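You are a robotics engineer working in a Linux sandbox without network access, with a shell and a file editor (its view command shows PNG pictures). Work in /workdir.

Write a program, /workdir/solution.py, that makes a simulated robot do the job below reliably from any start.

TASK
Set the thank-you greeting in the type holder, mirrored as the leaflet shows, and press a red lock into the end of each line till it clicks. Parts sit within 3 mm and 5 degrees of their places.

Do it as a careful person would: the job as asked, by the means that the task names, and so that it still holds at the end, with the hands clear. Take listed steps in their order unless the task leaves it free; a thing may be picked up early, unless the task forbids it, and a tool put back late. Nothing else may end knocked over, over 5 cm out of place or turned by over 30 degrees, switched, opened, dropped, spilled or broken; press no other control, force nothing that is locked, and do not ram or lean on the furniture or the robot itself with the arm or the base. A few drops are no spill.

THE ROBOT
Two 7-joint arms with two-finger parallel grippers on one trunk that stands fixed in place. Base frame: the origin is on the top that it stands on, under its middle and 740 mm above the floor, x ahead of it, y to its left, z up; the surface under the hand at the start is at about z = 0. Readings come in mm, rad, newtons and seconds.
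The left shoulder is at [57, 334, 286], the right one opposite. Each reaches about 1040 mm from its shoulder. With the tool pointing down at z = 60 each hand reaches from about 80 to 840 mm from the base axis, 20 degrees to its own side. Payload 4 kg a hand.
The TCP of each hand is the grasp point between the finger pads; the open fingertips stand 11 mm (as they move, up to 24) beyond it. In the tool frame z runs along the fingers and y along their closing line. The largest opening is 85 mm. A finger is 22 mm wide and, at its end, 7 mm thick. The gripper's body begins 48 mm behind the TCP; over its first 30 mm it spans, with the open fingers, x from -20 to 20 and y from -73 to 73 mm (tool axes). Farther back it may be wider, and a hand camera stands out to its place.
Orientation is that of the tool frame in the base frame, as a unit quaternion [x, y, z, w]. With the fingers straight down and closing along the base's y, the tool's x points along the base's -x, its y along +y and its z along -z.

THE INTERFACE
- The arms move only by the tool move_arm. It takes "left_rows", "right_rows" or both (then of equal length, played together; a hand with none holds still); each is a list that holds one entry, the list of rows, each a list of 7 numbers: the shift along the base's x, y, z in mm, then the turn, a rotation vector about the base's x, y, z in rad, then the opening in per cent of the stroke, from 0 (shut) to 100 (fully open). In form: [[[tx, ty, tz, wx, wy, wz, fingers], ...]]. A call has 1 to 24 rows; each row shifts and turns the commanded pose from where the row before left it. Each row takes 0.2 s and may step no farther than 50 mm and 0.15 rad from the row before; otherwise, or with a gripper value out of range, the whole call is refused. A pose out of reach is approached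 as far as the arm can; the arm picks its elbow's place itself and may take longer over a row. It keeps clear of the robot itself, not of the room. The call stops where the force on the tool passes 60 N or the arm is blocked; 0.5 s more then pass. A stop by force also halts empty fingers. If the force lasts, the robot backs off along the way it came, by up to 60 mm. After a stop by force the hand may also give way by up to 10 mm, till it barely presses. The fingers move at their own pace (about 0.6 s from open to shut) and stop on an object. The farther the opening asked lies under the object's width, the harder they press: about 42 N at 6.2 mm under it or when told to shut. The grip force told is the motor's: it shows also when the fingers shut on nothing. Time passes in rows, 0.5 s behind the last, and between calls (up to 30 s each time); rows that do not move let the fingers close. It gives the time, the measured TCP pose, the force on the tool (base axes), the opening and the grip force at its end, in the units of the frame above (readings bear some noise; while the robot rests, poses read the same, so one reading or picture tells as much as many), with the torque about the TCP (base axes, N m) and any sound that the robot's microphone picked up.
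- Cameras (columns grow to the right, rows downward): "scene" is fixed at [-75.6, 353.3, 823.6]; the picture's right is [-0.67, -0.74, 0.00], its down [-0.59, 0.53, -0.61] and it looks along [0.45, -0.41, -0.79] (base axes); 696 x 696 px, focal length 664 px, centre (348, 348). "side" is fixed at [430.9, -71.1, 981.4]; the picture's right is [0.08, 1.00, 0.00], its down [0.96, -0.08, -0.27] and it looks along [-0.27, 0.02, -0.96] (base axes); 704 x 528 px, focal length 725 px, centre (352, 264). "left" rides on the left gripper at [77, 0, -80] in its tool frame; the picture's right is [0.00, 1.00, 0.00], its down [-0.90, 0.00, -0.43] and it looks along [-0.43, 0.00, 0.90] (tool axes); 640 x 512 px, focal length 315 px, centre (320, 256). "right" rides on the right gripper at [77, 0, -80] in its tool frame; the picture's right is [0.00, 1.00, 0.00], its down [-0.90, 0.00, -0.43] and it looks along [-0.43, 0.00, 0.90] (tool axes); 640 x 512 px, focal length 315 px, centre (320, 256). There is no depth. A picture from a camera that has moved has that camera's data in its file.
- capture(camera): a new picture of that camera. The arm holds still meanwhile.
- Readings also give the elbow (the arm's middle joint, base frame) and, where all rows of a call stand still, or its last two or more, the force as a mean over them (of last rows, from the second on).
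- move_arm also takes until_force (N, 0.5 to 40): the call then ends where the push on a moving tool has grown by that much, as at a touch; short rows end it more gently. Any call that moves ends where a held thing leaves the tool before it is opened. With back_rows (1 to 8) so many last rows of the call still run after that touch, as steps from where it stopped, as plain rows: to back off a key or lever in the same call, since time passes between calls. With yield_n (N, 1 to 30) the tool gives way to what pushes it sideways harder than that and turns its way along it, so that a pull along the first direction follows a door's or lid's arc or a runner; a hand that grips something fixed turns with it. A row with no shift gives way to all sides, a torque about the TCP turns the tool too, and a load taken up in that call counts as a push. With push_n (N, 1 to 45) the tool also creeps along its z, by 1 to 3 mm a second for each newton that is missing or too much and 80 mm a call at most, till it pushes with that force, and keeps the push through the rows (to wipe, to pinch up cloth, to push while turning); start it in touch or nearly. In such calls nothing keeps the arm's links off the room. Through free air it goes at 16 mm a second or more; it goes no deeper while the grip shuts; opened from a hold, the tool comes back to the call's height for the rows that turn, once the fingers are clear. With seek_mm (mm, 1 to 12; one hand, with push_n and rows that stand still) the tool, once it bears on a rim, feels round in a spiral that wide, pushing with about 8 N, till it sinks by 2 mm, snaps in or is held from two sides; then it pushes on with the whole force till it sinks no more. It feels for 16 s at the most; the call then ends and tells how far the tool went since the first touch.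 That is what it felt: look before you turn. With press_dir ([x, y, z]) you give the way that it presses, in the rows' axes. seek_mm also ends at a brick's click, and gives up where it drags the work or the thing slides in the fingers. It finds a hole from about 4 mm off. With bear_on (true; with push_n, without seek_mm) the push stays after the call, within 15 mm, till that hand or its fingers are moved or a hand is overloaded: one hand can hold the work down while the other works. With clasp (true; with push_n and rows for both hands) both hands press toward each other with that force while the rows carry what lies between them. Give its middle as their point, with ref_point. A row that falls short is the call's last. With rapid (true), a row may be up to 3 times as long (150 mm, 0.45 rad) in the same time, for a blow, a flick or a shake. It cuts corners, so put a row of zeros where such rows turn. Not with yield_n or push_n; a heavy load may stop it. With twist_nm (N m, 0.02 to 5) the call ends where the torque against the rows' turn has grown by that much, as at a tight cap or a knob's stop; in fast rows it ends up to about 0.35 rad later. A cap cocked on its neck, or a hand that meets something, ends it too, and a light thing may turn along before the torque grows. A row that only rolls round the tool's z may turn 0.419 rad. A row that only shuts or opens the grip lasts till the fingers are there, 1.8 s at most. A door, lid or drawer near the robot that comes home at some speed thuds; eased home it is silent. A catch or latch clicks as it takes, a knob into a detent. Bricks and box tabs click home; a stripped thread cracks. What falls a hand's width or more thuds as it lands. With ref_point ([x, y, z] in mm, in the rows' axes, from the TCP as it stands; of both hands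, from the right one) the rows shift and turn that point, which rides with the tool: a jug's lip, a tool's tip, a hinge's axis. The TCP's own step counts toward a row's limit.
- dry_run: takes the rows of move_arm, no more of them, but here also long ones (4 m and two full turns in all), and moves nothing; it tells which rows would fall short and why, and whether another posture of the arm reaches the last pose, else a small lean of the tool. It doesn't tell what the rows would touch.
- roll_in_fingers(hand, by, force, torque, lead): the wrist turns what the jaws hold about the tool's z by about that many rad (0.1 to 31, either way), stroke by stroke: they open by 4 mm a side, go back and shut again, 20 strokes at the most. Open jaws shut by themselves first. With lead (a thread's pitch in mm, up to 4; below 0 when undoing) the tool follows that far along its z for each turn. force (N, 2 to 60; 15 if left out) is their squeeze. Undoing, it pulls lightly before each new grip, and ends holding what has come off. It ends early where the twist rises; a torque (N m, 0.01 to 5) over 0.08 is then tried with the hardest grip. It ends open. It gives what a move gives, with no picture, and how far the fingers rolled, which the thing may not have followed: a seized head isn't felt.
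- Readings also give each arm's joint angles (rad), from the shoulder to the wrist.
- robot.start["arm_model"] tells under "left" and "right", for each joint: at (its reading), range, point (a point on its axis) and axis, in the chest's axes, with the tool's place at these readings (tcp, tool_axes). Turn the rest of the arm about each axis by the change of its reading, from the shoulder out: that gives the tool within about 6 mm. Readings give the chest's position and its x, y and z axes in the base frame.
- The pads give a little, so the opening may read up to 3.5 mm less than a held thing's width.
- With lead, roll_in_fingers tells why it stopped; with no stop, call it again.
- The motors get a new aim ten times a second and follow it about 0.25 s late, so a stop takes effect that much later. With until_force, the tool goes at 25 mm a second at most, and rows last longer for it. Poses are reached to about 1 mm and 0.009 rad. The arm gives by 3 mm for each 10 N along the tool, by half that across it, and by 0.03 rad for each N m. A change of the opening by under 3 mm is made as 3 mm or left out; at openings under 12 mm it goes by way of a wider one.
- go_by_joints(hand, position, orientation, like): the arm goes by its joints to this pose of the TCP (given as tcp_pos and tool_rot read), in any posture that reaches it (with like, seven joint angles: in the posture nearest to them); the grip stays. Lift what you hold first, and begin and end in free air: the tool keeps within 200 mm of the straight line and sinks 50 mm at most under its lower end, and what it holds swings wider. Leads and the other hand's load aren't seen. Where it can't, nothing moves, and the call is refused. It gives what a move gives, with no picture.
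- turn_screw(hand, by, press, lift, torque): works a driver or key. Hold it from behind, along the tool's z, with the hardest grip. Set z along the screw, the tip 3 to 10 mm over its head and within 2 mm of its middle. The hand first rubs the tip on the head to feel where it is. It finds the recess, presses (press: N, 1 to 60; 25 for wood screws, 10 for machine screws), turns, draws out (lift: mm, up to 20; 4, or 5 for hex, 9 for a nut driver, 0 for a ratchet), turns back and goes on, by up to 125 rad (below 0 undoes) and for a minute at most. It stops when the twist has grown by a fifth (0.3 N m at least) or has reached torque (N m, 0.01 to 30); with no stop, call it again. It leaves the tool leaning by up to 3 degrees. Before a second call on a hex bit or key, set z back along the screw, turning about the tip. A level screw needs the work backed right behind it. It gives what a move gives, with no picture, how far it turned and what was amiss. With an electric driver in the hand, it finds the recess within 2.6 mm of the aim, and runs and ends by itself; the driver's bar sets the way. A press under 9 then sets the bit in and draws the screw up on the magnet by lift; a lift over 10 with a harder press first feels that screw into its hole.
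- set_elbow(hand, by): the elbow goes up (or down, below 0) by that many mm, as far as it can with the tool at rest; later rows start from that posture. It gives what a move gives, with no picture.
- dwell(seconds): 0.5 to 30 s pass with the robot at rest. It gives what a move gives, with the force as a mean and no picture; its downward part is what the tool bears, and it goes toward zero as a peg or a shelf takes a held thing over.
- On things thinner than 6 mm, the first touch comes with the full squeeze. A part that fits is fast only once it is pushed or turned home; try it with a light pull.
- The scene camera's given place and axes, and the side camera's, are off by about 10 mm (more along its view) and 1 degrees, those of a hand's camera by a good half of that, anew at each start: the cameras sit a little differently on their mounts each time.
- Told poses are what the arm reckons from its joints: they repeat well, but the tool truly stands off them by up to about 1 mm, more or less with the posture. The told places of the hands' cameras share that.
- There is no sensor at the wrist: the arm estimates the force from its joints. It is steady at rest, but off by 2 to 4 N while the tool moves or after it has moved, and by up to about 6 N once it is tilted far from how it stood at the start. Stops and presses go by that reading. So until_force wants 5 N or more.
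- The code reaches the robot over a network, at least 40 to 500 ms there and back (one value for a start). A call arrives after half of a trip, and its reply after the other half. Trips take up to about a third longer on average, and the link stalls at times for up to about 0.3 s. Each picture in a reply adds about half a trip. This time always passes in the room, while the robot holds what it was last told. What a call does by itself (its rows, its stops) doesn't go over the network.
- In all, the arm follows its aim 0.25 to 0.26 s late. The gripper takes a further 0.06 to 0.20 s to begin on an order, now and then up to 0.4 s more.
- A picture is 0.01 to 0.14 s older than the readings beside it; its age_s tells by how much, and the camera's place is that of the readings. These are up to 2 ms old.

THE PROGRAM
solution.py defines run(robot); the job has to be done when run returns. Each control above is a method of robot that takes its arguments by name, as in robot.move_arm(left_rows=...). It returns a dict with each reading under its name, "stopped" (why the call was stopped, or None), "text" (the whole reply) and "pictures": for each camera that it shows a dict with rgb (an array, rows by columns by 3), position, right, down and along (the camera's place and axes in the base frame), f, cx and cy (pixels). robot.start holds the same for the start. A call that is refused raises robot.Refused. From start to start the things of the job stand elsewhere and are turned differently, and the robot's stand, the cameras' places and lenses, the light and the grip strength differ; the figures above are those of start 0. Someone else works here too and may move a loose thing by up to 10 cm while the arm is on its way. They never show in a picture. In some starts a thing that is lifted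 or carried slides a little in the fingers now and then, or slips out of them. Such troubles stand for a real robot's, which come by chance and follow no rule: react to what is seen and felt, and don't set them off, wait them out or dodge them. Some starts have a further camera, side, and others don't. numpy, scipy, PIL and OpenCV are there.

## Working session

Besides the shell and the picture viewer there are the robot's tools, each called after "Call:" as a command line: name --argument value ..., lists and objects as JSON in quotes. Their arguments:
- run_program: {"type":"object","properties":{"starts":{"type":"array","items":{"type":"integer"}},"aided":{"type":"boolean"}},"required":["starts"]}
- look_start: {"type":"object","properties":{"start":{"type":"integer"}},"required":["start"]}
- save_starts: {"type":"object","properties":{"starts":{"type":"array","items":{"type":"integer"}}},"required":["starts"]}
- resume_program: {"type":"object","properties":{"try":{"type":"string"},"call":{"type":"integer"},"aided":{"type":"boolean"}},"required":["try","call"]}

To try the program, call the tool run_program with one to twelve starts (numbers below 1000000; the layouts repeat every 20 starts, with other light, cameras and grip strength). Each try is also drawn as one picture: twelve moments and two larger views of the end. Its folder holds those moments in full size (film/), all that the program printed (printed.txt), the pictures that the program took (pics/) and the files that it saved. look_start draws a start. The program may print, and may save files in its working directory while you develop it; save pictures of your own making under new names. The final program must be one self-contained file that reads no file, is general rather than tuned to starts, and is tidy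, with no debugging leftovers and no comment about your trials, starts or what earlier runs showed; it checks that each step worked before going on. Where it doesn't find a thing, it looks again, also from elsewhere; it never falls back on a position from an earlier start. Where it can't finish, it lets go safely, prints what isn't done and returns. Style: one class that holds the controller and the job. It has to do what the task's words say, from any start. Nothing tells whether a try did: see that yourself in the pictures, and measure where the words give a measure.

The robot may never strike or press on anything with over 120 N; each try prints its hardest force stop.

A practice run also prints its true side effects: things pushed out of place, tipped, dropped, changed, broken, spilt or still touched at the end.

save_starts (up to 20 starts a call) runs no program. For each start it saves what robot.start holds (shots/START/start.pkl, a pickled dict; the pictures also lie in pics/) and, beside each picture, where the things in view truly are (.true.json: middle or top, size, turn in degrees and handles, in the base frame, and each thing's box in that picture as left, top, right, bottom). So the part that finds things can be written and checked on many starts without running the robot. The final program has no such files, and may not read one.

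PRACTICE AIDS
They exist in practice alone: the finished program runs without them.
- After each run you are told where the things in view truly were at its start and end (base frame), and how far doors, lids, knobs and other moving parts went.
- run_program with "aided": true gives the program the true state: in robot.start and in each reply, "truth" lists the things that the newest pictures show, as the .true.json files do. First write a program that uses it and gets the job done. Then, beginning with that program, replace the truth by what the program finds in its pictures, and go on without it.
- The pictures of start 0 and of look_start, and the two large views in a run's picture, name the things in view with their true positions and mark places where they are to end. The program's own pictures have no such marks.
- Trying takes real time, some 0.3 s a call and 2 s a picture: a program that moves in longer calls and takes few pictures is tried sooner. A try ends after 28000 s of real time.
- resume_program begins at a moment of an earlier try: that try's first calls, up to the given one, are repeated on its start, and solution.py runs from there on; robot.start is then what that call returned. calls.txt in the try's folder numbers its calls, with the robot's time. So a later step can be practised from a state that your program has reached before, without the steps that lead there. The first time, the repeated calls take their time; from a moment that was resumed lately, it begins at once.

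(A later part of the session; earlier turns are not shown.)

```bash
cd /workdir; sed -n 1,480p dev/p2.py
```

```text
# ---------------------------------------------------------------- the arms

# A posture is seven joint angles, counted the same way round for both arms.
HANDS = {"left": 1, "right": -1}
SHOULDERS = {hand: np.array([60.0, 330.0 * side, 285.8]) for hand, side in HANDS.items()}
SENSES = {hand: np.array([-side, 1, side, 1, side, 1, side]) for hand, side in HANDS.items()}
UPPER_ARM, FOREARM, WRIST = 420.8, 314.4, 309.5
LIMITS = np.array([174.0, 125.0, 174.0, 144.0, 174.0, 116.0, 174.0])
PARKED = {hand: np.array([10.0 * side, -8, 0, 88, 0, 65, 0]) for hand, side in HANDS.items()}
ARM_RADIUS, POLE_RADIUS, COLUMN_RADIUS = 46.0, 20.0, 66.0


def tool_at(hand, posture):
    pose = shift(*SHOULDERS[hand])
    for axis, angle, length in zip((Z, Y, Z, Y, Z, Y, Z), posture,
                                   (0, UPPER_ARM, 0, FOREARM, 0, WRIST, 0)):
        pose = pose @ turn(axis, angle) @ shift(z=length)
    return pose @ turn(Z, 180)


def posture_for(hand, pose):
    """The posture that reaches the pose with the elbow up and the forearm least twisted."""
    arm = pose[:3, 3] - WRIST * pose[:3, 2] - SHOULDERS[hand]
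    reach = np.linalg.norm(arm)
    cosines = (arm[2] / reach, (reach ** 2 + UPPER_ARM ** 2 - FOREARM ** 2) / (2 * reach * UPPER_ARM),
               (reach ** 2 - UPPER_ARM ** 2 - FOREARM ** 2) / (2 * UPPER_ARM * FOREARM))
    slope, lift, elbow = np.degrees(np.arccos(np.clip(cosines, -1, 1)))
    wrist = turn(Y, lift - slope - elbow) @ turn(Z, -bearing(arm)) @ pose
    way = 1 if wrist[0, 2] >= 0 else -1
    return np.array([bearing(arm), slope - lift, 0, elbow, bearing(way * wrist[:, 2]),
                     way * tilt(wrist), bearing(way * wrist[2, :2] * (1, -1))])


def strain(posture):
    """How awkward a posture is; infinite where it leaves no room to move."""
    elbow, bend, roll = posture[3], abs(posture[5]), abs(posture[6])
    if elbow < 18 or (abs(posture) > LIMITS - (0, 0, 0, 0, 0, 3, 3)).any():
        return np.inf
    return 4 * max(0, elbow - 139, (40 - elbow) / 3) + 3 * max(0, 10 - bend) + max(0, roll - 145)


def effort(start, goal):
    return 0.1 * abs(goal - start).max()


def waypoints(hand, start, goal):
    """Postures between which the joints can go straight while the TCP keeps near its line."""
    first, last = tool_at(hand, start)[:3, 3], tool_at(hand, goal)[:3, 3]
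    strays = np.array([tool_at(hand, start + share * (goal - start))[:3, 3]
                       - first - share * (last - first) for share in (0.25, 0.5, 0.75)])
    if abs(strays).max() < 20 and strays[:, 2].min() > -max(3, min(first[2], last[2]) / 10 - 8):
        return [goal]
    halfway = np.clip((start + goal) / 2, 1 - LIMITS, LIMITS - 1)
    aim = frame(tool_at(hand, halfway)[:3, :3], (first + last) / 2)

    def errors(posture):
        pose = tool_at(hand, posture)
        return np.r_[(pose - aim)[:3, 3] * (1, 1, 5), 10 * rotation_between(pose, aim),
                     (posture - halfway) * (0.3, 0.3, 10, 0.3, 1, 0.3, 0.3)]

    middle = least_squares(errors, halfway, bounds=(-LIMITS, LIMITS), xtol=1e-4).x
    return waypoints(hand, start, middle) + waypoints(hand, middle, goal)


# ---------------------------------------------------------------- the hand and its grips

DOWN, CAMERA, STROKE = turn(Y, 180), np.array([77.0, 0.0, -80.0]), 85.0
BULK = [box(38, 98, -46, 46, -115, -68), box(-54, 54, -46, 46, -150, -76),
        box(-46, 46, -46, 46, -360, -150)]
PAD, BITE, PLAY, GAP, HOVER, EARLY = 11.0, 8.0, 3.0, 2.5, 37.0, 4.5
TIP_PITCH, SET_PITCH = -30, 60
LOOSELY = (4, 4, 4, 10, 10, 6)
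CLICKS = ("snap", "click")


def make_slots():
    """Every part's place in the holder, in the leaflet's order."""
    places = []
    for y, line in zip(LINE_Y, LINES):
        x = CHANNEL_X
        for kind in line:
            places.append((kind, shift(x - WIDTH[kind] / 2, y, FLOOR + BODY / 2)))
            x -= WIDTH[kind]
    places += [("lock", shift(LOCK_X, y, FLOOR + LOCK_HEIGHT / 2)) for y in LINE_Y]
    return [Record(kind=kind, pose=pose, filled=False, clicked=False) for kind, pose in places]


def raised(pose, by):
    return shift(z=by) @ pose


def over(pose, by):
    """A pose over a grip, from which the fingers come down in their own planes."""
    closing = pose[:3, 1]
    return shift(*by * unit(Z - closing[2] * closing)) @ pose


def hovering(pose):
    """The pose over a grip in which the hand, with what it holds, clears all the parts."""
    return over(pose, HOVER + 0.35 * (180 - tilt(pose)))


def alike(first, second, within, angle):
    return (np.linalg.norm((first - second)[:2, 3]) < within
            and np.linalg.norm(rotation_between(first, second)) < angle)


@functools.lru_cache
def hand_points(opening):
    """Points on the gripper's edges, close together on the fingers."""
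    points = []
    for middle, half in gripper_boxes(opening) + BULK:
        step = 3.5 if half[0] < 12 else 12.0
        grid = np.stack(np.meshgrid(*[np.linspace(-1, 1, int(2 * h / step) + 2) for h in half]), -1)
        points.append(middle + half * grid[(abs(grid) == 1).sum(-1) >= 2])
    return np.vstack(points)


def cramped(hand, pose, opening):
    """Whether the arm would come too near the robot's pole or the columns under its shoulders."""
    points = apply(pose, hand_points(opening))[:, :2]
    arm = np.linspace(SHOULDERS[hand], apply(pose, -WRIST * Z), 30)[:, :2]
    gaps = [np.linalg.norm(points - shoulder[:2], axis=1).min() - COLUMN_RADIUS
            for shoulder in SHOULDERS.values()]
    gaps += [np.linalg.norm(points, axis=1).min() - POLE_RADIUS, points[:, 0].min() + 10,
             np.linalg.norm(arm, axis=1).min() - POLE_RADIUS - ARM_RADIUS]
    return min(gaps) < 0


def basis(closing, up):
    return frame(np.stack([np.cross(closing, up), closing, up], axis=1))


def make_grip(kind, up, closing, pitch, offset=0.0, bite=BITE):
    """A grip from above, in the part's own frame. A positive pitch lifts the camera."""
    half = SHAPES[kind].half
    width, top = 2 * half @ abs(closing), half @ abs(up)
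    tip = max(top - bite, 1.7 + PAD * abs(np.sin(np.radians(pitch))) - top)
    pose = (basis(closing, up) @ shift(offset, 0, tip) @ DOWN @ turn(Y, pitch)
            @ shift(z=-fingertip(width)))
    return Record(pose=pose, width=width, closing=closing, up=up, pitch=pitch)


def setting_grips(kind):
    """Grips with which a part goes into its line, clear of the part before it."""
    offset = max(0.0, 14 - WIDTH[kind] / 2 - (kind == "lock"))
    return [make_grip(kind, Z, way * Y, pitch, -way * offset, bite)
            for pitch, bite in ((0, BITE), (12, 7), (-12, 7), (24, 5.5), (-24, 5.5))
            for way in (1, -1)]


def closings(kind, up):
    return [way * axis for axis in np.eye(3) for way in (1, -1)
            if not axis @ up and SHAPES[kind].half @ axis < 20]


def moving_grips(kind, up):
    """Grips that take a part elsewhere and leave it the same way up."""
    offsets = (0, -25, 25) if kind == "border" else (0, -7, 7)
    return [make_grip(kind, up, closing, pitch, offset) for closing in closings(kind, up)
            for pitch in (0, 15, -15, 30, -30) for offset in offsets]


def tipping_grips(kind, up):
    """Slanted grips that bring a fallen part a quarter turn nearer to upright.

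    The border is too long to be held by its ends, so its way leads over standing on one.
    """
    grips = []
    for closing in closings(kind, up):
        then_up = np.cross(up, closing)
        if then_up[2] > up[2] or kind == "border" and then_up[0]:
            half = SHAPES[kind].half @ abs(then_up)
            offset = max(0.0, half - 15, 1.7 + PAD * np.sin(np.radians(SET_PITCH)) - half)
            grips.append(make_grip(kind, up, closing, TIP_PITCH, -offset))
            grips[-1].up = then_up
    return grips


def camera_over(point, height, yaw, slant, pitch):
    """The tool's pose from which the camera sees the point `slant` degrees off the vertical."""
    return (level(*point, yaw) @ shift(-height * np.tan(np.radians(slant)), 0, height)
            @ DOWN @ turn(Y, pitch) @ shift(*-CAMERA))


# ---------------------------------------------------------------- the controller and the job

class Setback(Exception):
    """A step did not work out; the job goes on from a fresh look."""


class Hopeless(Exception):
    """The job cannot be finished."""


class Typesetter:
    def __init__(self, robot):
        self.robot, self.reading = robot, robot.start
        self.hand = "left"
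        self.fingers = dict.fromkeys(HANDS, STROKE)
        self.mount = dict.fromkeys(HANDS, np.eye(4))
        self.slots = make_slots()
        self.holder, self.boards = None, []
        self.loose, self.doubtful = [], []
        self.held, self.misses, self.trouble_spots = None, [], []
        self.clicked = self.unsure = False

    # ------------------------------------------------------------ moving

    def tool(self):
        rotation = Rotation.from_quat(self.reading[self.hand + "_tool_rot"]).as_matrix()
        return frame(rotation, self.reading[self.hand + "_tcp_pos"])

    def posture(self):
        return np.degrees(self.reading[self.hand + "_joint angles"]) * SENSES[self.hand]

    def opening(self):
        return self.reading[self.hand + "_grip_width"]

    def load(self):
        return self.reading[self.hand + "_ft_force"][2]

    def take_in(self, reading):
        """Notes a move's reply, and tells whether the arm went all the way."""
        self.reading = reading
        self.clicked |= any(sound in str(reading.get("heard")) for sound in CLICKS)
        if self.held and self.opening() < self.held.planned.width - 4:
            kind, self.held = self.held.kind, None
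            raise Setback(f"the {kind} slipped out of the fingers")
        return not reading["stopped"]

    def play(self, steps, **options):
        """Plays steps, each a shift and a turn, until one is stopped."""
        fingers = 100 * self.fingers[self.hand] / STROKE
        rows = [[*map(float, step), fingers] for step in steps]
        calls = ({self.hand + "_rows": [rows[i:i + 24]]} for i in range(0, len(rows), 24))
        return all(self.take_in(self.robot.move_arm(**call, **options)) for call in calls)

    def move(self, goal, stride=20.0, **options):
        """A short, straight way."""
        tool = self.tool()
        rotation = rotation_between(tool, goal)
        count = int(max(distance(tool, goal) / stride, np.linalg.norm(rotation) / 4)) + 1
        step = np.r_[(goal - tool)[:3, 3], np.radians(rotation)] / count
        return self.play([step] * count, **options)

    def go_by_joints(self, posture):
        pose = tool_at(self.hand, posture)
        return self.take_in(self.robot.go_by_joints(
            hand=self.hand, position=pose[:3, 3].tolist(),
            orientation=Rotation.from_matrix(pose[:3, :3]).as_quat().tolist(),
            like=np.radians(posture * SENSES[self.hand]).tolist()))

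    def travel(self, goal):
        """A longer way: by the joints, which keeps the elbow up, and by rows where they refuse."""
        for _ in range(5):
            try:
                for posture in waypoints(self.hand, self.posture(), posture_for(self.hand, goal)):
                    if not self.go_by_joints(posture):
                        break
                break
            except self.robot.Refused:
                stretch = np.linspace(self.posture(), posture, 4)[1:]
                if not all(self.move(tool_at(self.hand, one)) for one in stretch) or self.at(goal):
                    break
        if not self.at(goal):
            self.misses.append(goal)
            raise Setback("the hand did not get where it was sent")

    def at(self, goal, within=6.0, angle=3.0):
        tool = self.tool()
        return distance(tool, goal) < within and np.linalg.norm(rotation_between(tool, goal)) < angle

    def settle(self, goal):
        for _ in range(3):
            if not self.at(goal, 0.5, 0.35):
                self.move(goal)

    def lower(self, goal, beyond=0.0, force=8):
        """Goes down to the goal or a touch, and tells how far above the goal that was."""
        self.move(over(goal, -beyond), 4.5, until_force=force)
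        return self.tool()[2, 3] - goal[2, 3]

    def rise_to(self, z):
        if self.tool()[2, 3] < z - 1:
            self.move(raised(self.tool(), z - self.tool()[2, 3]))

    def set_fingers(self, opening):
        if opening != self.fingers[self.hand]:
            self.fingers[self.hand] = opening
            self.play([np.zeros(6)])

    def park(self):
        self.rise_to(120)
        goal = tool_at(self.hand, PARKED[self.hand])
        if distance(self.tool(), goal) > 10:
            self.travel(goal)

    def use(self, hand):
        if hand != self.hand:
            self.park()
            self.hand = hand

    # ------------------------------------------------------------ what stands where

    def in_holder(self, slot):
        return Record(kind=slot.kind, pose=self.holder.pose @ slot.pose)

    def seated(self, without=None):
        return [self.in_holder(slot) for slot in self.slots if slot.filled and slot is not without]

    def things(self, without=None):
        things = self.boards + self.loose + self.seated(without)
        things += [self.holder] if self.holder else []
        if self.held and without is not self.held:
            things.append(Record(kind=self.held.kind, pose=self.tool() @ inverse(self.held.grip)))
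        return [thing for thing in things if thing is not without]

    def solids(self, without=None):
        return solids_of(self.things(without))

    def on_holder(self, point):
        return (abs(apply(inverse(self.holder.pose), point)[:2]) < (HOLDER_X, HOLDER_Y)).all()

    def floors(self, point):
        """The heights on which a part might rest at this point."""
        if self.on_holder(point):
            return [self.holder.pose[2, 3] + z for z in (FLOOR, RAIL, FLOOR + BODY + RELIEF)]
        for board in self.boards:
            if (abs(apply(inverse(board.pose), point)[:2]) < (BOARD_X, BOARD_Y)).all():
                return [BOARD_FLOOR]
        return [0.0] if len(self.boards) == 2 else [0.0, BOARD_FLOOR]

    def bounds(self):
        """The corners of the space that the job's things take up."""
        if not self.holder:
            return np.array([AREA[0], AREA[2], 0]), np.array([AREA[1], AREA[3], 0])
        corners = np.vstack([box_corners(*solid) for solid in self.solids(self.held)])
        return corners.min(0), corners.max(0)

    def trespass(self, pose, bounds):
        """How far the hand reaches to where the leaflet, other things or walls may stand."""
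        low, high = bounds
        x, y, z = apply(pose, hand_points(32)).T
        behind = np.minimum(x - high[0] - 20 - z / 2, 290 - z)
        beside = np.minimum(np.maximum(y - high[1], low[1] - y) - 20, 70 - z)
        walls = np.maximum(x - AREA[1] - 20, abs(y) - AREA[3])
        return max(0, 2 * behind.max(), beside.max(), 2 * walls.max())

    def cost_of(self, hand, pose, bounds, opening=32):
        """How ill a pose suits a hand; infinite if it cannot go there."""
        cost = max(strain(posture_for(hand, one)) for one in (pose, hovering(pose)))
        if cost == np.inf or cramped(hand, pose, opening):
            return np.inf
        misses = sum(alike(pose, miss, 5, 8) for miss in self.misses)
        return cost + 3 * self.trespass(pose, bounds) + 150 * misses

    # ------------------------------------------------------------ looking

    def look(self):
        picture = self.robot.capture(camera=self.hand)["pictures"][self.hand]
        return make_view(picture, self.mount[self.hand], self.tool(), self.opening())

    def look_at(self, point, height, yaw=0.0, slant=0.0, hands=None, pitches=None):
        """A view of the point, with the camera turned as nearly to `yaw` as suits the arm."""
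        bounds, options = self.bounds(), []
        height = max(height, bounds[1][2] - point[2] + 115)
        for hand, change, pitch in itertools.product(hands or [self.hand], range(-180, 180, 15),
                                                     pitches or [13.5 - slant]):
            pose = camera_over(point, height, yaw + change, slant, pitch)
            options.append((self.cost_of(hand, pose, bounds, STROKE) + 0.6 * abs(change)
                            + 0.5 * abs(pitch) + 50 * (hand != self.hand), hand, pose))
        cost, hand, pose = min(options, key=lambda option: option[0])
        if cost > 250:
            return None
        self.use(hand)
        if not self.held:
            self.set_fingers(STROKE)
        self.travel(pose)
        return self.look()

    def spot_holder(self, view, slack):
        """The holder as the view shows it, wherever it stands; None if it does not."""
        guesses = holder_guesses(view) + ([self.holder.pose] if self.holder else [])
        inside = solids_of(slot for slot in self.slots if slot.filled)
        fits = [fit([view], "holder", guess, [(guess @ pose, half) for pose, half in inside], slack)
                for guess in guesses]
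        return max((one for one in fits if one.support > 0.6), key=lambda one: one.support,
                   default=None)

    def find_holder(self, slack=(8, 8, 0.7, 0.1, 0.1, 3)):
        side = HANDS[self.hand]
        spots = [(self.holder.pose[:2, 3], 220)] if self.holder else []
        spots += [((250, 30 * side), 340), ((200, -100 * side), 260), ((250, 130 * side), 260),
                  ((300, -30 * side), 260), ((250, -230 * side), 300), ((250, 280 * side), 300)]
        for point, height in spots:
            view = self.look_at((*point, 0), height, 20 * side)
            found = view and self.spot_holder(view, slack)
            if found:
                self.holder = found
                return view
        raise Setback("the holder is not to be seen")

    def track_holder(self, view):
        """Brings the holder's pose up to date, if the view shows it where it was."""
        found = fit([view], "holder", self.holder.pose, self.solids(self.holder),
                    (3, 3, 0.7, 0.1, 0.1, 2))
        if found.support > 0.5:
            self.holder = found
        return found.support > 0.5

    def calibrate(self):
        """Finds how the camera truly sits on the hand, from views all round the holder."""
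        loosely, sightings = (10, 10, 12, 1.5, 1.5, 2), []
        self.mount[self.hand] = np.eye(4)
        views = [self.find_holder(loosely)]
        middle = np.r_[self.holder.pose[:2, 3], RAIL]
        azimuth = bearing(middle - SHOULDERS[self.hand])
        for turned, slant, aside in ((45, 28, 55), (135, -8, -55), (225, 28, 55), (315, -8, -55)):
            yaw = azimuth + turned * HANDS[self.hand]
            views.append(self.look_at(middle + aside * turn(Z, yaw)[:3, 1], 175, yaw, slant))
        for view in filter(None, views):
            found = self.spot_holder(view, loosely)
            if found:
                found = fit([view], "holder", found.pose, [], loosely, (2, 1.5))
                sightings.append((view.told, inverse(view.camera) @ found.pose))

        def errors(values):
            holder = inverse(level(*values[6:8], 0, values[8]))
            gaps = [holder @ told @ twist(values[:6]) @ seen for told, seen in sightings]
            return np.concatenate([np.r_[gap[:3, 3] / 0.5, rotation_between(np.eye(4), gap) / 0.2]
                                   for gap in gaps])

        if len(sightings) < 4:
            raise Setback("too few views of the holder to calibrate the camera")
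        best = least_squares(errors, np.r_[np.zeros(6), middle[:2], bearing(self.holder.pose[:, 0])])
        if abs(best.fun).max() > 5:
            raise Setback("the views of the holder do not agree")
        self.mount[self.hand] = twist(best.x[:6])
        self.holder = Record(kind="holder", pose=level(*best.x[6:8], 0, best.x[8]))

    def match(self, views, kind, pose, solids, slack, axes=np.eye(3)):
        """Fits a part to the views. `sure` suits a new find, `fair` a part that was expected."""
        part = fit(views, kind, pose, solids, slack, axes=axes)
        like = np.mean([likeness(view, kind, part.pose, solids) for view in views])
        part.sure = part.support > 0.5 and like > (0.85 if kind == "lock" else 0.76)
        part.fair = part.support > 0.45 and part.overall > 0.55 and like > 0.55
        part.score = like + part.overall
        return part

    def match_resting(self, views, kind, guess, solids):
        """Fits a part that lies flat on what is under it, or else leans on something."""
        floors, parts = self.floors(guess[:3, 3]), []
        for floor in floors:
            pose = flattened(guess)
            pose[:3, 3] = slide_to_height(views[0], guess[:3, 3], floor + underside(kind, pose))
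            parts.append(self.match(views, kind, pose, solids, (3, 3, 0.25, 0.2, 0.2, 6)))
        flat = max(parts, key=lambda part: part.score)
        if flat.sure and flat.overall > 0.7 or flat.score < 0.8 and leaning(guess) < 4:
            return flat
        parts = [self.match(views, kind, guess, solids, (4, 4, 0.3, 10, 10, 6))]
        tipped = self.match(views, kind, flat.pose, solids, LOOSELY)
        if leaning(tipped.pose) > 5:
            parts.append(tipped)
        parts = [part for part in parts if part.score > flat.score + 0.12
                 and part.pose[2, 3] - underside(kind, part.pose) > floors[0] - 2]
        return max(parts, key=lambda part: part.score, default=flat)

    def colour_of(self, view, kind, parts):
        """Where the view has this kind's colour: 1, or 1/2 where it may be something else's."""
        mask = {"lock": view.red, "heart": view.red | view.wood}.get(kind, view.wood)
        known = view.gripper + solids_of(parts + self.seated())
        known += placed(self.holder.pose, SHAPES["holder"].patches)
        for board in self.boards if kind != "lock" else ():
            known += placed(board.pose, SHAPES["board"].rims)
        return np.float32(mask * (1 - 0.5 * covered(view, known, 1.0)))

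    def blocks_in(self, view, solids):
```

```bash
cd /workdir; sed -n 481,960p dev/p2.py
```

```text
        parts = [self.match_resting([view], kind, guess, solids)
                 for kind, guess in glyph_guesses(view, BOARD_FLOOR + BODY + RELIEF / 2)
                 if likeness(view, kind, guess, solids) > 0.4]
        found = []
        for part in sorted(parts, key=lambda part: -part.score):
            taken = solids_of(found + self.seated())
            if part.sure and (not taken or clearance(part.pose[None, :3, 3], taken) > 5):
                found.append(part)
        return found

    def locks_in(self, view, solids, blocks):
        mask, plan, found = self.colour_of(view, "lock", blocks), plan_of(view, 15), []
        red = (pick_up_colours(mask, plan.pixels) > 0.75) & plan.seen
        thickness = cv2.distanceTransform(red.astype(np.uint8), cv2.DIST_L2, 5)
        for at in peaks(cv2.GaussianBlur(thickness, (0, 0), 2), 2.2, 8, 12):
            point = plan.points[tuple(at)]
            parts = [self.match_resting([view], "lock", guess, solids + solids_of(blocks))
                     for guess in flat_guesses(view, mask, "lock", point, self.floors(point)[0])]
            best = max((part for part in parts if part.sure), key=lambda part: part.score,
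                       default=None)
            if best and all(distance(best.pose, other.pose) > 12 for other in found):
                found.append(best)
        return found

    def survey(self, view):
        """Takes note of the boards and loose parts; a part on the bare table must show twice."""
        if len(self.boards) < 2:
            self.boards += [board for board in find_boards(view, self.solids())
                            if all(distance(board.pose, known.pose) > 100 for known in self.boards)]
        solids = solids_of([self.holder] + self.boards + self.seated())
        blocks = self.blocks_in(view, solids)
        for part in blocks + self.locks_in(view, solids, blocks):
            before = [old for old in self.loose + self.doubtful if distance(old.pose, part.pose) < 12]
            again = [old for old in before if old.kind == part.kind and distance(old.pose, part.pose) < 6]
            if part.kind == "lock" and any(old.checked for old in again):
                continue
            for old in before:
                self.forget(old)
            part.checked = part.kind != "lock"
            on_table = self.floors(part.pose[:3, 3])[0] == 0
            (self.doubtful if on_table and not again else self.loose).append(part)

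    def survey_at(self, spot, height, yaw, hands=HANDS):
        view = self.look_at((*spot, 0), height, yaw, hands=hands)
        if view:
            self.survey(view)
        return view

    def forget(self, part):
        self.loose = [other for other in self.loose if other is not part]
        self.doubtful = [other for other in self.doubtful if other is not part]

    def candidates(self, kind):
        return [part for part in self.loose if part.kind == kind]

    def missing(self, kind):
        wanted = sum(slot.kind == kind and not slot.filled for slot in self.slots)
        return len(self.candidates(kind)) < wanted

    def search(self, kind):
        """Looks from one place after another until all parts of this kind are known."""
        low, high = self.bounds()
        spots = [thing.pose[:2, 3] for thing in self.boards + [self.holder]]
        grid = [(x, y) for x in (160, high[0] - 40) for y in np.linspace(low[1], high[1], 5)]
        near = np.clip((self.trouble_spots or spots)[-1], low[:2], high[:2] - (40, 0))
        spots = sorted(spots + grid, key=lambda spot: np.linalg.norm(spot - near))
        examined = []
        for yaw, spot in [(180, near), (0, near), *itertools.product((0, 180), spots)]:
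            view = self.survey_at(spot, 220, yaw)
            for part in self.doubtful:
                if part.kind == kind and self.missing(kind):
                    self.survey_at(part.pose[:2, 3] - (30, 0), 190, yaw)
                    self.forget(part)
            points = blots(view, self.colour_of(view, kind, self.loose), kind) if view else []
            for point in sorted(points, key=lambda point: np.linalg.norm(point[:2] - near)):
                before = sum(np.linalg.norm(point - old) < 25 for old in examined)
                if self.missing(kind) and before < 2:
                    examined.append(point)
                    self.examine(kind, point, 60 * before)
            if not self.missing(kind):
                return
        if not self.candidates(kind):
            raise Hopeless(f"no {kind} is to be seen")

    def identify(self, views, kind, point):
        """How a part of this kind lies near the point, by the views that show its colour there."""
        around = [box(*np.ravel(point[:, None] + (-12, 12)))]
        masks = [self.colour_of(view, kind, self.loose) for view in views]
        sights = [(view, mask) for view, mask in zip(views, masks)
                  if (mask[covered(view, placed(np.eye(4), around))] == 1).sum() > 50]
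        if len(sights) < 2:
            return None
        (views, masks), solids = zip(*sights), self.solids()
        best = max((self.match(views, kind, guess, solids, LOOSELY)
                    for guess in free_guesses(views, masks, kind, point)),
                   key=lambda part: part.score)
        part = self.match_resting(views, kind, best.pose, solids)
        return part if part.fair and clearance(part.pose[None, :3, 3], solids) > 4 else None

    def examine(self, kind, point, turned=0):
        """Looks at the point from three sides, and notes how a part of this kind lies there."""
        self.use(min(HANDS, key=lambda hand: 50 * (hand != self.hand)
                     + strain(posture_for(hand, level(*point, 180) @ shift(z=50) @ DOWN))))
        roll = 120 if self.posture()[6] < 0 else -120
        yaws = bearing(point - SHOULDERS[self.hand]) + 180 + turned + np.array([roll, 0, -roll])
        views = [self.look_at(point, 135, yaw, 38, HANDS, (0, -25)) for yaw in yaws]
        views = [view for view in views if view]
        self.loose = [part for part in self.loose
                      if part.kind != kind or distance(part.pose, shift(*point)) > 12]
        part = self.identify(views, kind, point)
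        if part:
            part.checked = True
            self.loose.append(part)
        else:
            for view in views:
                self.survey(view)

    def confirm(self, view, part):
        """Refits a loose part in a close view; surveys the view if the part is not there."""
        angles = (0, 90, 180, 270) if part.kind != "lock" and tilt(part.pose) > 60 else (0,)
        found = max((self.match_resting([view], part.kind, part.pose @ turn(Z, angle),
                                        self.solids(part)) for angle in angles),
                    key=lambda one: one.score + 0.1 * alike(one.pose, part.pose, 20, 20))
        if not found.fair:
            self.forget(part)
            self.survey(view)
            raise Setback(f"the {part.kind} is not where it was")
        part.pose = found.pose

    def check_held(self, view):
        """Brings the grip up to date, as the part may have slid in the fingers."""
        tool, kind = self.tool(), self.held.kind
        middle = inverse(self.held.grip)[:3, 3]

        def slid(x, z, angle):
            slide = shift(x, 0, z) @ shift(*middle) @ turn(Y, angle) @ shift(*-middle)
            return self.match([view], kind, tool @ slide @ inverse(self.held.grip), [],
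                              (2, 0.5, 1, 0.3, 3, 0.5), tool[:3, :3])

        best = slid(0, 0, 0)
        if not best.fair or best.overall < 0.66:
            slides = itertools.product((0, -3, 3), (0, 3), (0, -10, 10))
            rival = max(itertools.starmap(slid, slides), key=lambda one: one.score)
            best = rival if rival.score > best.score + 0.08 else best
        if best.fair:
            self.held.grip = inverse(best.pose) @ tool

    # ------------------------------------------------------------ planning

    def room(self, pose, opening, solids):
        """The clearance round the gripper at this pose."""
        points = apply(pose, hand_points(opening))
        points = points[points[:, 2] < 60]
        return min(points[:, 2].min(), clearance(points, solids)) if len(points) else 30.0

    def picks(self, part, pose, grips):
        """The ways to take the part, were it at this pose, with each hand."""
        solids, bounds = self.solids(part), self.bounds()
        for grip in grips:
            room = self.room(pose @ grip.pose, grip.width + 2 * PLAY, solids)
            for hand in HANDS if room > 1.0 else ():
                cost = (self.cost_of(hand, pose @ grip.pose, bounds) + 3 * abs(grip.pitch)
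                        + 10 * max(0, 3 - room) + 30 * (hand != self.hand))
                if cost < np.inf:
                    yield Record(cost=cost, hand=hand, grip=grip, part=part, pose=pose)

    def setting_moves(self, part, pose, slot):
        """Moves that take an upright part from this pose straight to its slot."""
        if tilt(pose) > 30:
            return
        solids, bounds, target = self.solids(part), self.bounds(), self.in_holder(slot).pose
        for angle in (0, 180) if part.kind in SAME_BOTH_WAYS else (0,):
            for move in self.picks(part, pose @ turn(Z, angle), setting_grips(part.kind)):
                start, end = move.pose @ move.grip.pose, target @ move.grip.pose
                move.cost += (self.cost_of(move.hand, end, bounds) + 0.05 * distance(start, end)
                              + effort(posture_for(move.hand, start), posture_for(move.hand, end)))
                if move.cost < np.inf and self.room(end, DEPTH, solids) > 0.5:
                    move.target, move.slot = target, slot
                    yield move

    def free_spots(self, part):
        """Flat places with room for a part, each with a cost, and what stands round them."""
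        corners = np.vstack([box_corners(*solid) for solid in solids_of(self.boards + [self.holder])])
        walls = [(pose, half) for pose, half in self.solids(part) if pose[2, 3] + half[2] > 7]
        spots = []
        for x in np.arange(140, corners[:, 0].max() - 30, 20):
            for y in np.arange(corners[:, 1].min() + 30, corners[:, 1].max() - 30, 20):
                floors, room = self.floors((x, y, 0)), clearance(np.array([[x, y, 8.0]]), walls)
                cost = min(strain(posture_for(hand, level(x, y, 40, 180) @ DOWN)) for hand in HANDS)
                if len(floors) < 3 and room > 18 and cost < np.inf:
                    cost += 2 * max(0, 42 - room) + 20 * (floors[0] == 0) + 100 * (len(floors) - 1)
                    spots.append((cost, np.array([x, y, floors[0]])))
        return spots, walls

    def put_downs(self, hand, part, grip, start):
        """Poses in which the hand can put the part down with `grip.up` upward, the best first."""
        spots, walls = self.free_spots(part)
        solids, bounds, options = self.solids(part), self.bounds(), []
        rest = inverse(basis(grip.closing, grip.up))
        rests = [level(0, 0, underside(part.kind, rest), yaw) @ rest for yaw in range(0, 360, 30)]
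        posture = posture_for(hand, start)
        for (cost, spot), rest in itertools.product(spots, rests):
            target = shift(*spot) @ rest
            then = posture_for(hand, target @ grip.pose)
            cost += strain(then) + effort(posture, then) + 0.15 * distance(start, target)
            if cost < 250:
                options.append((cost, strain(then), target))
        for _, cost, target in sorted(options, key=lambda option: option[0]):
            end = target @ grip.pose
            if (self.cost_of(hand, end, bounds) < cost + 40
                    and clearance(apply(target, SHAPES[part.kind].points), walls) > 5
                    and self.room(end, grip.width + 2 * PLAY, solids) > 1.0):
                yield target

    def within_grasp(self, part, pose, slot):
        """Whether the next move could go on from this pose."""
        moves = (self.setting_moves(part, pose, slot) if tilt(pose) < 30
                 else self.picks(part, pose, tipping_grips(part.kind, upward(pose))))
        return any(move.cost < (130 if tilt(pose) < 30 else 170) for move in moves)

    def staging_moves(self, parts, grips, limit, slot=None):
        """Moves that put one of the parts down elsewhere, ready for its slot if that is given."""
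        picks = [move for part in parts
                 for move in self.picks(part, part.pose, grips(part.kind, upward(part.pose)))
                 if move.cost < limit]
        for move in sorted(picks, key=lambda move: move.cost)[:6]:
            targets = self.put_downs(move.hand, move.part, move.grip, move.pose @ move.grip.pose)
            for target in itertools.islice(targets, 80):
                if slot:
                    helps = (not alike(target, move.pose, 20, 20)
                             and self.within_grasp(move.part, target, slot))
                else:
                    helps = distance(target, move.pose) > 60
                if helps:
                    yield Record(**vars(move), target=target, slot=None)

    def plan(self, slot):
        """The next move for a slot: set its part, stand it up, shift it, or clear its way."""
        parts = self.candidates(slot.kind)
        parts = [part for part in parts if self.on_holder(part.pose[:3, 3])] or parts
        direct = [move for part in parts for move in self.setting_moves(part, part.pose, slot)]
        direct.sort(key=lambda move: move.cost)
        fallen = [part for part in parts if tilt(part.pose) > 30]
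        neighbours = [other for other in self.loose for part in parts if other is not part
                      and clearance(other.pose[None, :3, 3], solids_of([part])) < 40]
        for limit in (200, 450):
            for move in itertools.chain((move for move in direct if move.cost < limit),
                                        self.staging_moves(fallen, tipping_grips, limit, slot),
                                        self.staging_moves(parts, moving_grips, limit, slot),
                                        self.staging_moves(neighbours, moving_grips, limit)):
                return move
        raise Hopeless(f"there is no way to take the {slot.kind}")

    # ------------------------------------------------------------ handling the parts

    def pick(self, move):
        part, grip = move.part, move.grip
        part.pose = move.pose
        self.use(move.hand)
        self.set_fingers(grip.width + 2 * PLAY)
        self.travel(hovering(part.pose @ grip.pose))
        self.confirm(self.look(), part)
        if not alike(part.pose, move.pose, 10, 15):
            raise Setback(f"the {part.kind} lies otherwise than it seemed")
        goal = part.pose @ grip.pose
        self.move(over(goal, 26))
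        landed = self.lower(goal) > 2.5
        if not landed:
            self.set_fingers(0)
        if landed or abs(self.opening() - grip.width) > 3:
            self.misses.append(goal)
            self.set_fingers(grip.width + 2 * PLAY)
            self.move(hovering(goal))
            self.forget(part)
            self.survey(self.look())
            raise Setback(f"the fingers missed the {part.kind}")
        off = (inverse(goal) @ self.tool())[:3, 3]
        self.forget(part)
        self.held = Record(kind=part.kind, grip=grip.pose @ shift(off[0], 0, off[2]), planned=grip)
        self.move(hovering(goal))

    def release(self, play):
        """Lets go and rises; the part counts as loose until it is seen in its slot."""
        part = Record(kind=self.held.kind, pose=self.tool() @ inverse(self.held.grip), checked=True)
        opening, self.held = self.held.planned.width + 2 * play, None
        self.loose.append(part)
        self.set_fingers(opening)
        self.move(hovering(self.tool()))
        return part

    def put_down(self, target):
        self.travel(hovering(target @ self.held.grip))
        self.check_held(self.look())
        goal = target @ self.held.grip
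        self.misses.append(goal)
        self.move(over(goal, 26))
        if self.lower(goal, 8) > EARLY:
            raise Setback(f"something is in the way under the {self.held.kind}")
        part = self.release(PLAY)
        part.pose = flattened(raised(part.pose, target[2, 3] - part.pose[2, 3]))

    def set_aside(self):
        """Puts what the hand still holds down on a free spot."""
        for target in self.put_downs(self.hand, self.held, self.held.planned, self.tool()):
            return self.put_down(target)
        raise Hopeless(f"there is no room to put the {self.held.kind} down")

    def sight_slot(self, entry):
        """Brings the part over its slot and looks at both it and the holder."""
        for _ in range(3):
            self.travel(hovering(self.holder.pose @ entry @ self.held.grip))
            view = self.look()
            self.check_held(view)
            if self.track_holder(view):
                return
            self.find_holder()
        raise Setback("the holder does not show well from over the slot")

    def seat(self, slot):
        """Lowers the held part into its line and slides a block up to the one before it."""
        lock = slot.kind == "lock"
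        entry = slot.pose @ shift(0 if lock else -GAP)
        for aside in (0, 0, 0.8, -0.8):
            self.sight_slot(entry)
            goal = self.holder.pose @ entry @ shift(y=aside) @ self.held.grip
            over_rails = raised(goal, RAIL - FLOOR + 2.5)
            if self.room(goal, DEPTH, self.solids(self.held)) < 0:
                raise Setback(f"the {slot.kind} has slid too far in the fingers")
            self.move(raised(goal, 28))
            if self.lower(over_rails) < 2:
                self.settle(over_rails)
                if -3.5 < self.lower(goal, 6, 12 if lock else 8) < EARLY:
                    break
            self.move(hovering(goal))
        else:
            raise Setback(f"the {slot.kind} does not go into its line")
        if not lock:
            snug = self.holder.pose @ slot.pose @ shift(0.5, aside) @ self.held.grip
            self.move(raised(snug, self.tool()[2, 3] - snug[2, 3] + 0.3), 1.5)
        part = self.release(2.0)
        view = self.look()
        self.track_holder(view)
        self.confirm(view, part)

    def in_place(self, pose, slot):
        target = self.in_holder(slot).pose
        angles = (0, 180) if slot.kind in SAME_BOTH_WAYS else (0,)
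        return (abs(pose[2, 3] - target[2, 3]) < (5 if slot.kind == "lock" else 3)
                and any(alike(pose @ turn(Z, angle), target, 3, 5) for angle in angles))

    def fill(self, slot):
        """Makes one move toward the slot's part sitting in it."""
        if self.missing(slot.kind):
            self.search(slot.kind)
        for part in self.candidates(slot.kind):
            if not part.checked:
                self.examine(part.kind, part.pose[:3, 3])
        parts = self.candidates(slot.kind)
        if parts and not any(self.in_place(part.pose, slot) for part in parts):
            move = self.plan(slot)
            self.pick(move)
            self.clicked = False
            if move.slot:
                self.seat(slot)
            else:
                self.put_down(move.target)
        for part in self.candidates(slot.kind):
            if not slot.filled and self.in_place(part.pose, slot):
                self.forget(part)
                slot.filled = True

    def press(self, slot):
        """Presses a lock home with the shut fingers, a little harder each time, till it clicks."""
        top = self.in_holder(slot).pose @ shift(-5.5, 0, LOCK_HEIGHT / 2 + fingertip(0))
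        goals = [(hand, top @ turn(Z, angle) @ DOWN) for hand in HANDS for angle in (0, 180)]
        hand, goal = min(goals, key=lambda one: self.cost_of(*one, self.bounds())
                         + 100 * (one[0] != self.hand)
                         + 100 * (not alike(one[1], self.tool(), 20, 20)))
        self.use(hand)
        self.set_fingers(0)
        self.travel(raised(goal, 22))
        self.lower(goal, 5)
        depth, unloaded = 0, min(0, self.load())
        while not self.clicked and depth < 22 and self.load() - unloaded < 49:
            if not self.play([(0, 0, -2.5, 0, 0, 0), np.zeros(6)]):
                break
            depth += 2.5
        self.play([(0, 0, depth + 5, 0, 0, 0)])
        self.move(hovering(goal))
        if not self.clicked:
            raise Setback("the lock has not clicked")

    # ------------------------------------------------------------ the job

    def persist(self, step, *arguments, tries=3):
        for attempt in range(tries):
            try:
                if attempt:
                    self.rise_to(85)
                return step(*arguments)
            except (Setback, self.robot.Refused) as setback:
                print(f"Trying again: {setback}.")
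                self.unsure = True
                self.trouble_spots.append(self.tool()[:2, 3])
        raise Hopeless(f"{step.__name__} failed {tries} times")

    def explore(self):
        """Calibrates each hand's camera and looks over the things on its side."""
        for self.hand in HANDS:
            self.rise_to(380)
        for hand, side in HANDS.items():
            self.use(hand)
            self.persist(self.calibrate)
            self.persist(self.survey_at, (250, 200 * side), 290, 20 * side, [hand])

    def inspect(self):
        """Looks the holder over: a slot counts as filled only while its part shows in it."""
        unseen = [slot for slot in self.slots if slot.filled and not slot.clicked]
        for yaw in (0, 180, 90):
            view = self.look_at(self.holder.pose[:3, 3], 190, yaw)
            if not view or not self.track_holder(view):
                view = self.find_holder()
            parts = [self.match_resting([view], slot.kind, self.in_holder(slot).pose,
                                        self.solids(slot)) for slot in unseen]
            unseen = [slot for slot, part in zip(unseen, parts)
                      if not part.fair or not self.in_place(part.pose, slot)]
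            if not unseen:
                break
        for slot in unseen:
            slot.filled = False
        self.survey(view)

    def undone(self):
        return [slot for slot in self.slots
                if not slot.filled or slot.kind == "lock" and not slot.clicked]

    def advance(self):
        """Takes the next step of the job: the blocks line by line, then the locks."""
        if self.held:
            self.set_aside()
        if self.unsure:
            self.inspect()
            self.unsure = False
        for slot in self.undone()[:1]:
            if not slot.filled:
                self.fill(slot)
            if slot.filled and slot.kind == "lock":
                if not self.clicked:
                    self.press(slot)
                slot.clicked, self.clicked = True, False
            self.unsure = not self.undone()

    def withdraw(self):
        """Lets go of anything held, on whatever is under it, and takes the hand away."""
        if self.held:
            self.lower(raised(self.tool(), -self.tool()[2, 3]))
            self.release(PLAY)
        self.park()

    def run(self):
        try:
            self.explore()
            for _ in range(5 * len(self.slots)):
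                if self.undone() or self.unsure:
                    self.persist(self.advance, tries=8)
        except Hopeless as trouble:
            print(f"Giving up: {trouble}.")
        try:
            self.persist(self.withdraw)
        except Hopeless as trouble:
            print(f"The hand is not clear: {trouble}.")
        undone = ", ".join(slot.kind for slot in self.undone())
        print(f"Not done: {undone}." if undone else "The greeting is set and locked.")


def run(robot):
    Typesetter(robot).run()
```

```bash
cd /workdir; cat dev/drops.py; cat dev/tail.py; cat dev/vw.py; cat runs/015_start8/printed.txt | tail -30
```

```text
_rng = None
_seat = Typesetter.seat
_dropped = {}
def _seat_or_drop(self, slot):
    global _rng
    if _rng is None: _rng = np.random.default_rng(int(abs(_R.start['left_tcp_pos'][0]) * 1000))
    n = _dropped.get(id(slot), 0)
    if n < (2 if slot.kind == 'border' else 1) and _rng.random() < (0.9 if slot.kind == 'border' else _DROP):
        _dropped[id(slot)] = n + 1
        tool, end = self.tool(), self.in_holder(slot).pose
        for _ in range(30):
            p = tool[:3, 3] + _rng.uniform(0, 1.05) * (end - tool)[:3, 3] + _rng.normal(0, 12, 3)
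            a = _rng.uniform(0, 6.28); lean = _rng.uniform(10, 60)
            axis = (np.cos(a), np.sin(a), 0) if slot.kind != 'border' else _rng.choice([-1, 1]) * tool[:3, 0]
            pose = turn(Z, _rng.uniform(-60, 60)) @ turn(axis, lean if slot.kind != 'border' else _rng.uniform(40, 62)) @ tool
            pose[:3, 3] = (p[0], p[1], 88 + 0.3 * lean)
            if self.cost_of(self.hand, pose, self.bounds(), STROKE) < 30:
                self.travel(pose); _note('DROP', slot.kind, _p(pose))
                held, self.held = self.held, None
                self.set_fingers(60); self.rise_to(130); self.set_fingers(0)
                raise Setback('dropped on purpose')
    if _rng.random() < 0.12:
        a = _rng.uniform(0, 6.28); d = _rng.uniform(8, 90)
        self.holder = Record(kind='holder', pose=shift(abs(d * np.cos(a)) * 0.5, d * np.sin(a)) @ self.holder.pose @ turn(Z, _rng.uniform(-25, 25)))
        _note('HOLDER SHIFTED', _p(self.holder.pose))
    return _seat(self, slot)
Typesetter.seat = _seat_or_drop


# ======================= development only
import pickle as _pk, time as _tm, traceback as _tb
_plain_run = run
class _Rec:
    def __init__(s, r):
        s.r, s.start, s.Refused, s.log = r, r.start, r.Refused, [('start', {}, {k: v for k, v in r.start.items() if k != 'pictures'})]
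        s.t = 0
    def __getattr__(s, name):
        def call(**kw):
            try:
                o = getattr(s.r, name)(**kw)
            except s.Refused as e:
                s.log.append((name, kw, str(e))); _note('REFUSED', name, str(e)[:200]); raise
            s.t = o.get('time_s', s.t)
            s.log.append((name, kw, o))
            if name == 'dry_run' and 'every row' not in o['text']: _note('dry:', o['text'][:260].replace('\n', ' | '))
            if name in ('move_arm', 'go_by_joints'):
                if o['stopped'] and 'as much as was asked' not in o['stopped']: _note('STOP', o['stopped'][:200])
                if o.get('heard'): _note('heard', o['heard'], [o[h + '_ft_force'] for h in HANDS])
                if 'out of reach' in o['text']: _note('SHORT', [l for l in o['text'].split('\n') if 'reach' in l][0][:200])
            return o
        return call
_R = None
_LOG = []
def _note(*a):
    _LOG.append('[%d %.0fs] ' % (len(_R.log) - 1, _R.t) + ' '.join(str(x) for x in a))
def _p(T): return '(%.1f %.1f %.1f y%.1f t%.1f)' % (*T[:3, 3], bearing(T[:, 0] if abs(T[2, 0]) < .7 else -T[:, 2]), tilt(T))
def _f(f): return '%s%s s%.2f o%.2f l%.2f' % (f.kind, _p(f.pose), f.support, f.overall, getattr(f, 'score', f.overall) - f.overall)
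def _wrap(name, before=None, after=None):
    old = getattr(Typesetter, name)
    def new(self, *a, **k):
        if before: before(self, *a, **k)
        r = old(self, *a, **k)
        if after: after(self, r, *a, **k)
        return r
    new.__name__ = name
    setattr(Typesetter, name, new)
def _six(T): return np.round(np.r_[T[:3, 3], rotation_between(np.eye(4), T)], 2).tolist()
_wrap('calibrate', after=lambda s, r: _note('calibrated', s.hand, _six(s.mount[s.hand]), _p(s.holder.pose)))
_wrap('survey', before=lambda s, v: _M and _note('   last', *[_f(m) for m in sorted(_M, key=lambda m: -m.score)[:2]]), after=lambda s, r, v: _note('survey', s.hand, *['\n      ' + _f(p) + d for L, d in ((s.boards, ''), (s.loose, ''), (s.doubtful, ' ?')) for p in L if hasattr(p, 'matches') and p.matches[0].view is v]) or _M.clear())
_wrap('plan', after=lambda s, m, slot: _note('PLAN', slot.kind, m.hand, m.part.kind, _p(m.pose), '->', 'slot' if m.slot else _p(m.target), 'pitch', m.grip.pitch, 'cost %.0f' % m.cost, *[posture_for(m.hand, p @ m.grip.pose)[4:].round().astype(int).tolist() for p in (m.pose, m.target)]))
_M = []
_ls = least_squares
def least_squares(f, x, **k):
    r = _ls(f, x, **k)
    if not k: _note('residual', abs(r.fun).max().round(1))
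    return r
_wrap('match', after=lambda s, r, *a: _M.append(r))
_wrap('inspect', before=lambda s: _M.clear(), after=lambda s, r: _note('inspect', [sl.kind for sl in s.slots if sl.filled], 'min', min([round(m.score, 2) for m in _M if m.fair] + [9])))
def _truth(point):
    for n, k, o in _R.log[::-1]:
        if isinstance(o, dict) and o.get('truth'):
            T = o['truth']; T = T['things'] if isinstance(T, dict) else T
            t = min(T, key=lambda t: np.linalg.norm(np.subtract(t['centre'], point)))
            return 'TRUE %s %s y%s t%s %s' % (t['name'], t['centre'], t.get('yaw'), t.get('tilt'), t.get('foot_top_z'))
    return ''
def _up(T): return 'up%s lean%.0f' % (upward(T).astype(int).tolist(), leaning(T))
def _rivals():
    L = sorted([m for m in _M if len(m.matches) > 1], key=lambda m: -m.score)
    R = [m for m in L if abs(upward(m.pose) - upward(L[0].pose))[2] > 0.5 or m.pose[:3, 2] @ L[0].pose[:3, 2] < 0.5]
    return [_f(m) + ' ' + _up(m.pose) for m in L[:1] + R[:1]]
_wrap('examine', before=lambda s, k, p, *a: _note('examine', k, np.round(p)))
_wrap('identify', before=lambda s, *a: _M.clear(), after=lambda s, r, v, k, p: _note('      =>', _f(r) if r else None, '|', *_rivals(), _truth(p)))
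_wrap('search', before=lambda s, k: _note('search', k))
_wrap('go_by_joints', after=lambda s, r, q: r and abs(s.posture() - q).max() > 12 and _note('POSTURE', s.hand, q.round(), s.posture().round()))
_wrap('confirm', before=lambda s, v, p, **k: (_M.clear(), _note('  confirm', p.kind, _p(p.pose))), after=lambda s, r, v, p, **k: _note('      ->', *[_f(m) for m in sorted(_M, key=lambda m: -m.score)[:2]], 'H', _six(inverse(s.holder.pose) @ p.pose) if distance(s.holder.pose, p.pose) < 95 else ''))
_G = []
_wrap('check_held', before=lambda s, v: (_M.clear(), _G.append(s.held.grip)), after=lambda s, r, v: _note('  held', len(_M), _f(max(_M, key=lambda m: m.score)), 'change', _six(inverse(s.held.grip) @ _G[-1])))
_wrap('track_holder', after=lambda s, r, v: _note('  holder', r, _f(s.holder) if r else ''))
_wrap('lower', after=lambda s, r, g, *a: _note('  lower %.1f' % r, 'xy', np.round((s.tool() - g)[:2, 3], 1), 'touch' if s.reading['stopped'] else ''))
_wrap('set_fingers', after=lambda s, r, o: _note('  fingers', o, s.opening(), s.reading[s.hand + '_ft_force']))
#DROPS
def run(robot):
    global _R
    _R = _Rec(robot)
    global print
    _print = print
    print = lambda *a: (_note('PRINT', *a), _print('[%d]' % (len(_R.log) - 1), *a))
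    t = _tm.process_time()
    try:
        _plain_run(_R)
    except Exception:
        _note(_tb.format_exc()); _print(_tb.format_exc()[-600:])
    finally:
        _print('cpu %.0f s, sim %.0f s, calls %d' % (_tm.process_time() - t, _R.t, len(_R.log)))
        open('notes.txt', 'w').write('\n'.join(_LOG) + '\n')
        if type(robot).__name__ != 'Replay':
            for _, _, o in _R.log:
                if isinstance(o, dict):
                    for p in o.get('pictures', {}).values():
                        p['rgb'] = cv2.imencode('.png', np.asarray(p['rgb'], np.uint8))[1]
            _pk.dump(_R.log, open('log.pkl', 'wb'))
import sys,re,glob,time; sys.path.insert(0,'/workdir/dev')
from replay import *
from PIL import Image
np.set_printoptions(suppress=True,precision=2,linewidth=200)
G={'__name__':'sol'}
exec(compile(''.join(open('/workdir/dev/'+f).read() for f in('p1.py','p2.py')),'/workdir/solution.py','exec'),G)
globals().update({k:v for k,v in G.items() if not k.startswith('__') and k not in('run',)})
def P(T): return '(%.1f %.1f %.1f y%.1f t%.1f)' % (*T[:3, 3], bearing(T[:, 0] if abs(T[2,0])<.7 else -T[:,2]), tilt(T))
def F(f): return '%s%s s%.2f o%.2f l%.2f' % (f.kind, P(f.pose), f.support, f.overall, getattr(f, 'score', f.overall) - f.overall)
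class Run:
    def __init__(s,n):
        s.L=load(n); s.dir=rundir(n); s.notes=open(s.dir+'/notes.txt').read()
        s.mount={h:twist(np.array(eval(m))) for h,m in re.findall(r'calibrated (\w+) (\[.*?\])',s.notes)}
        s.caps=[i for i,l in enumerate(s.L) if l[0]=='capture']
    def view(s,i,cal=True):
        h=s.L[i][1]['camera']; r=[l[2] for l in s.L[:i] if isinstance(l[2],dict) and h+'_tcp_pos' in l[2]][-1]
        tool=frame(Rotation.from_quat(r[h+'_tool_rot']).as_matrix(),r[h+'_tcp_pos'])
        v=make_view(s.L[i][2]['pictures'][h],s.mount[h] if cal else np.eye(4),tool,r[h+'_grip_width']); v.hand=h; v.i=i; v.rgb=s.L[i][2]['pictures'][h]['rgb']
        return v
def crop(v,point,fits=(),r=60,k=4,img=None):
    c=np.round(project(v,np.array(point,float))).astype(int)
    im=v.rgb if img is None else img
    if im.ndim==2: im=np.dstack([im.astype(np.uint8)*(255 if im.dtype==bool else 1)]*3)
    M=np.array([[k,0,-k*(c[0]-r)+(k-1)/2],[0,k,-k*(c[1]-r)+(k-1)/2]],float)
    im=cv2.warpAffine(np.ascontiguousarray(im),M,(2*r*k,2*r*k),flags=cv2.INTER_CUBIC)
    for f in fits:
        for m in f.matches:
            if m.view is v:
                for p,o,w in zip(project(v,apply(f.pose,m.points)),m.offset,m.weight):
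                    cv2.circle(im,tuple(np.round(M@np.r_[p,1]).astype(int).tolist()),1,(0,255,0) if abs(o)<.8 and w>.2 else (0,120,255),-1)
    im=np.ascontiguousarray(im[::-1,::-1]); cv2.putText(im,str(getattr(v,'i','')),(3,14),0,.5,(255,255,0),1)
    return im
def sheet(ims,c,out='/workdir/pics/x.png'):
    h=max(i.shape[0] for i in ims); w=max(i.shape[1] for i in ims)
    S=np.zeros((h*((len(ims)+c-1)//c),w*c,3),np.uint8)
    for n,i in enumerate(ims): S[h*(n//c):h*(n//c)+i.shape[0],w*(n%c):w*(n%c)+i.shape[1]]=i
    Image.fromarray(S).save(out)
def setter(holder,filled=0):
    t=Typesetter(Record(start={})); t.holder=Record(kind='holder',pose=level(*holder))
    for s in t.slots[:filled]: s.filled=True
    return t
if __name__=='__main__':
    R=Run(sys.argv[1]); ims=[]
    for i in sys.argv[3:]:
        i=max(c for c in R.caps if c<=int(i)); im=np.ascontiguousarray(list(R.L[i][2]['pictures'].values())[0]['rgb'][::-1,::-1]); cv2.putText(im,str(i),(3,20),0,.7,(255,255,0),2); ims.append(im)
    sheet(ims,int(sys.argv[2]))
[59] Trying again: dropped on purpose.
[87] Trying again: the heart is not where it was.
[124] Trying again: the T lies otherwise than it seemed.
[191] Trying again: dropped on purpose.
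[239] Trying again: the H lies otherwise than it seemed.
[297] Trying again: dropped on purpose.
[517] Trying again: dropped on purpose.
[577] Giving up: there is no way to take the border.
[582] Not done: border, lock, lock, lock.
cpu 120 s, sim 1263 s, calls 583
```

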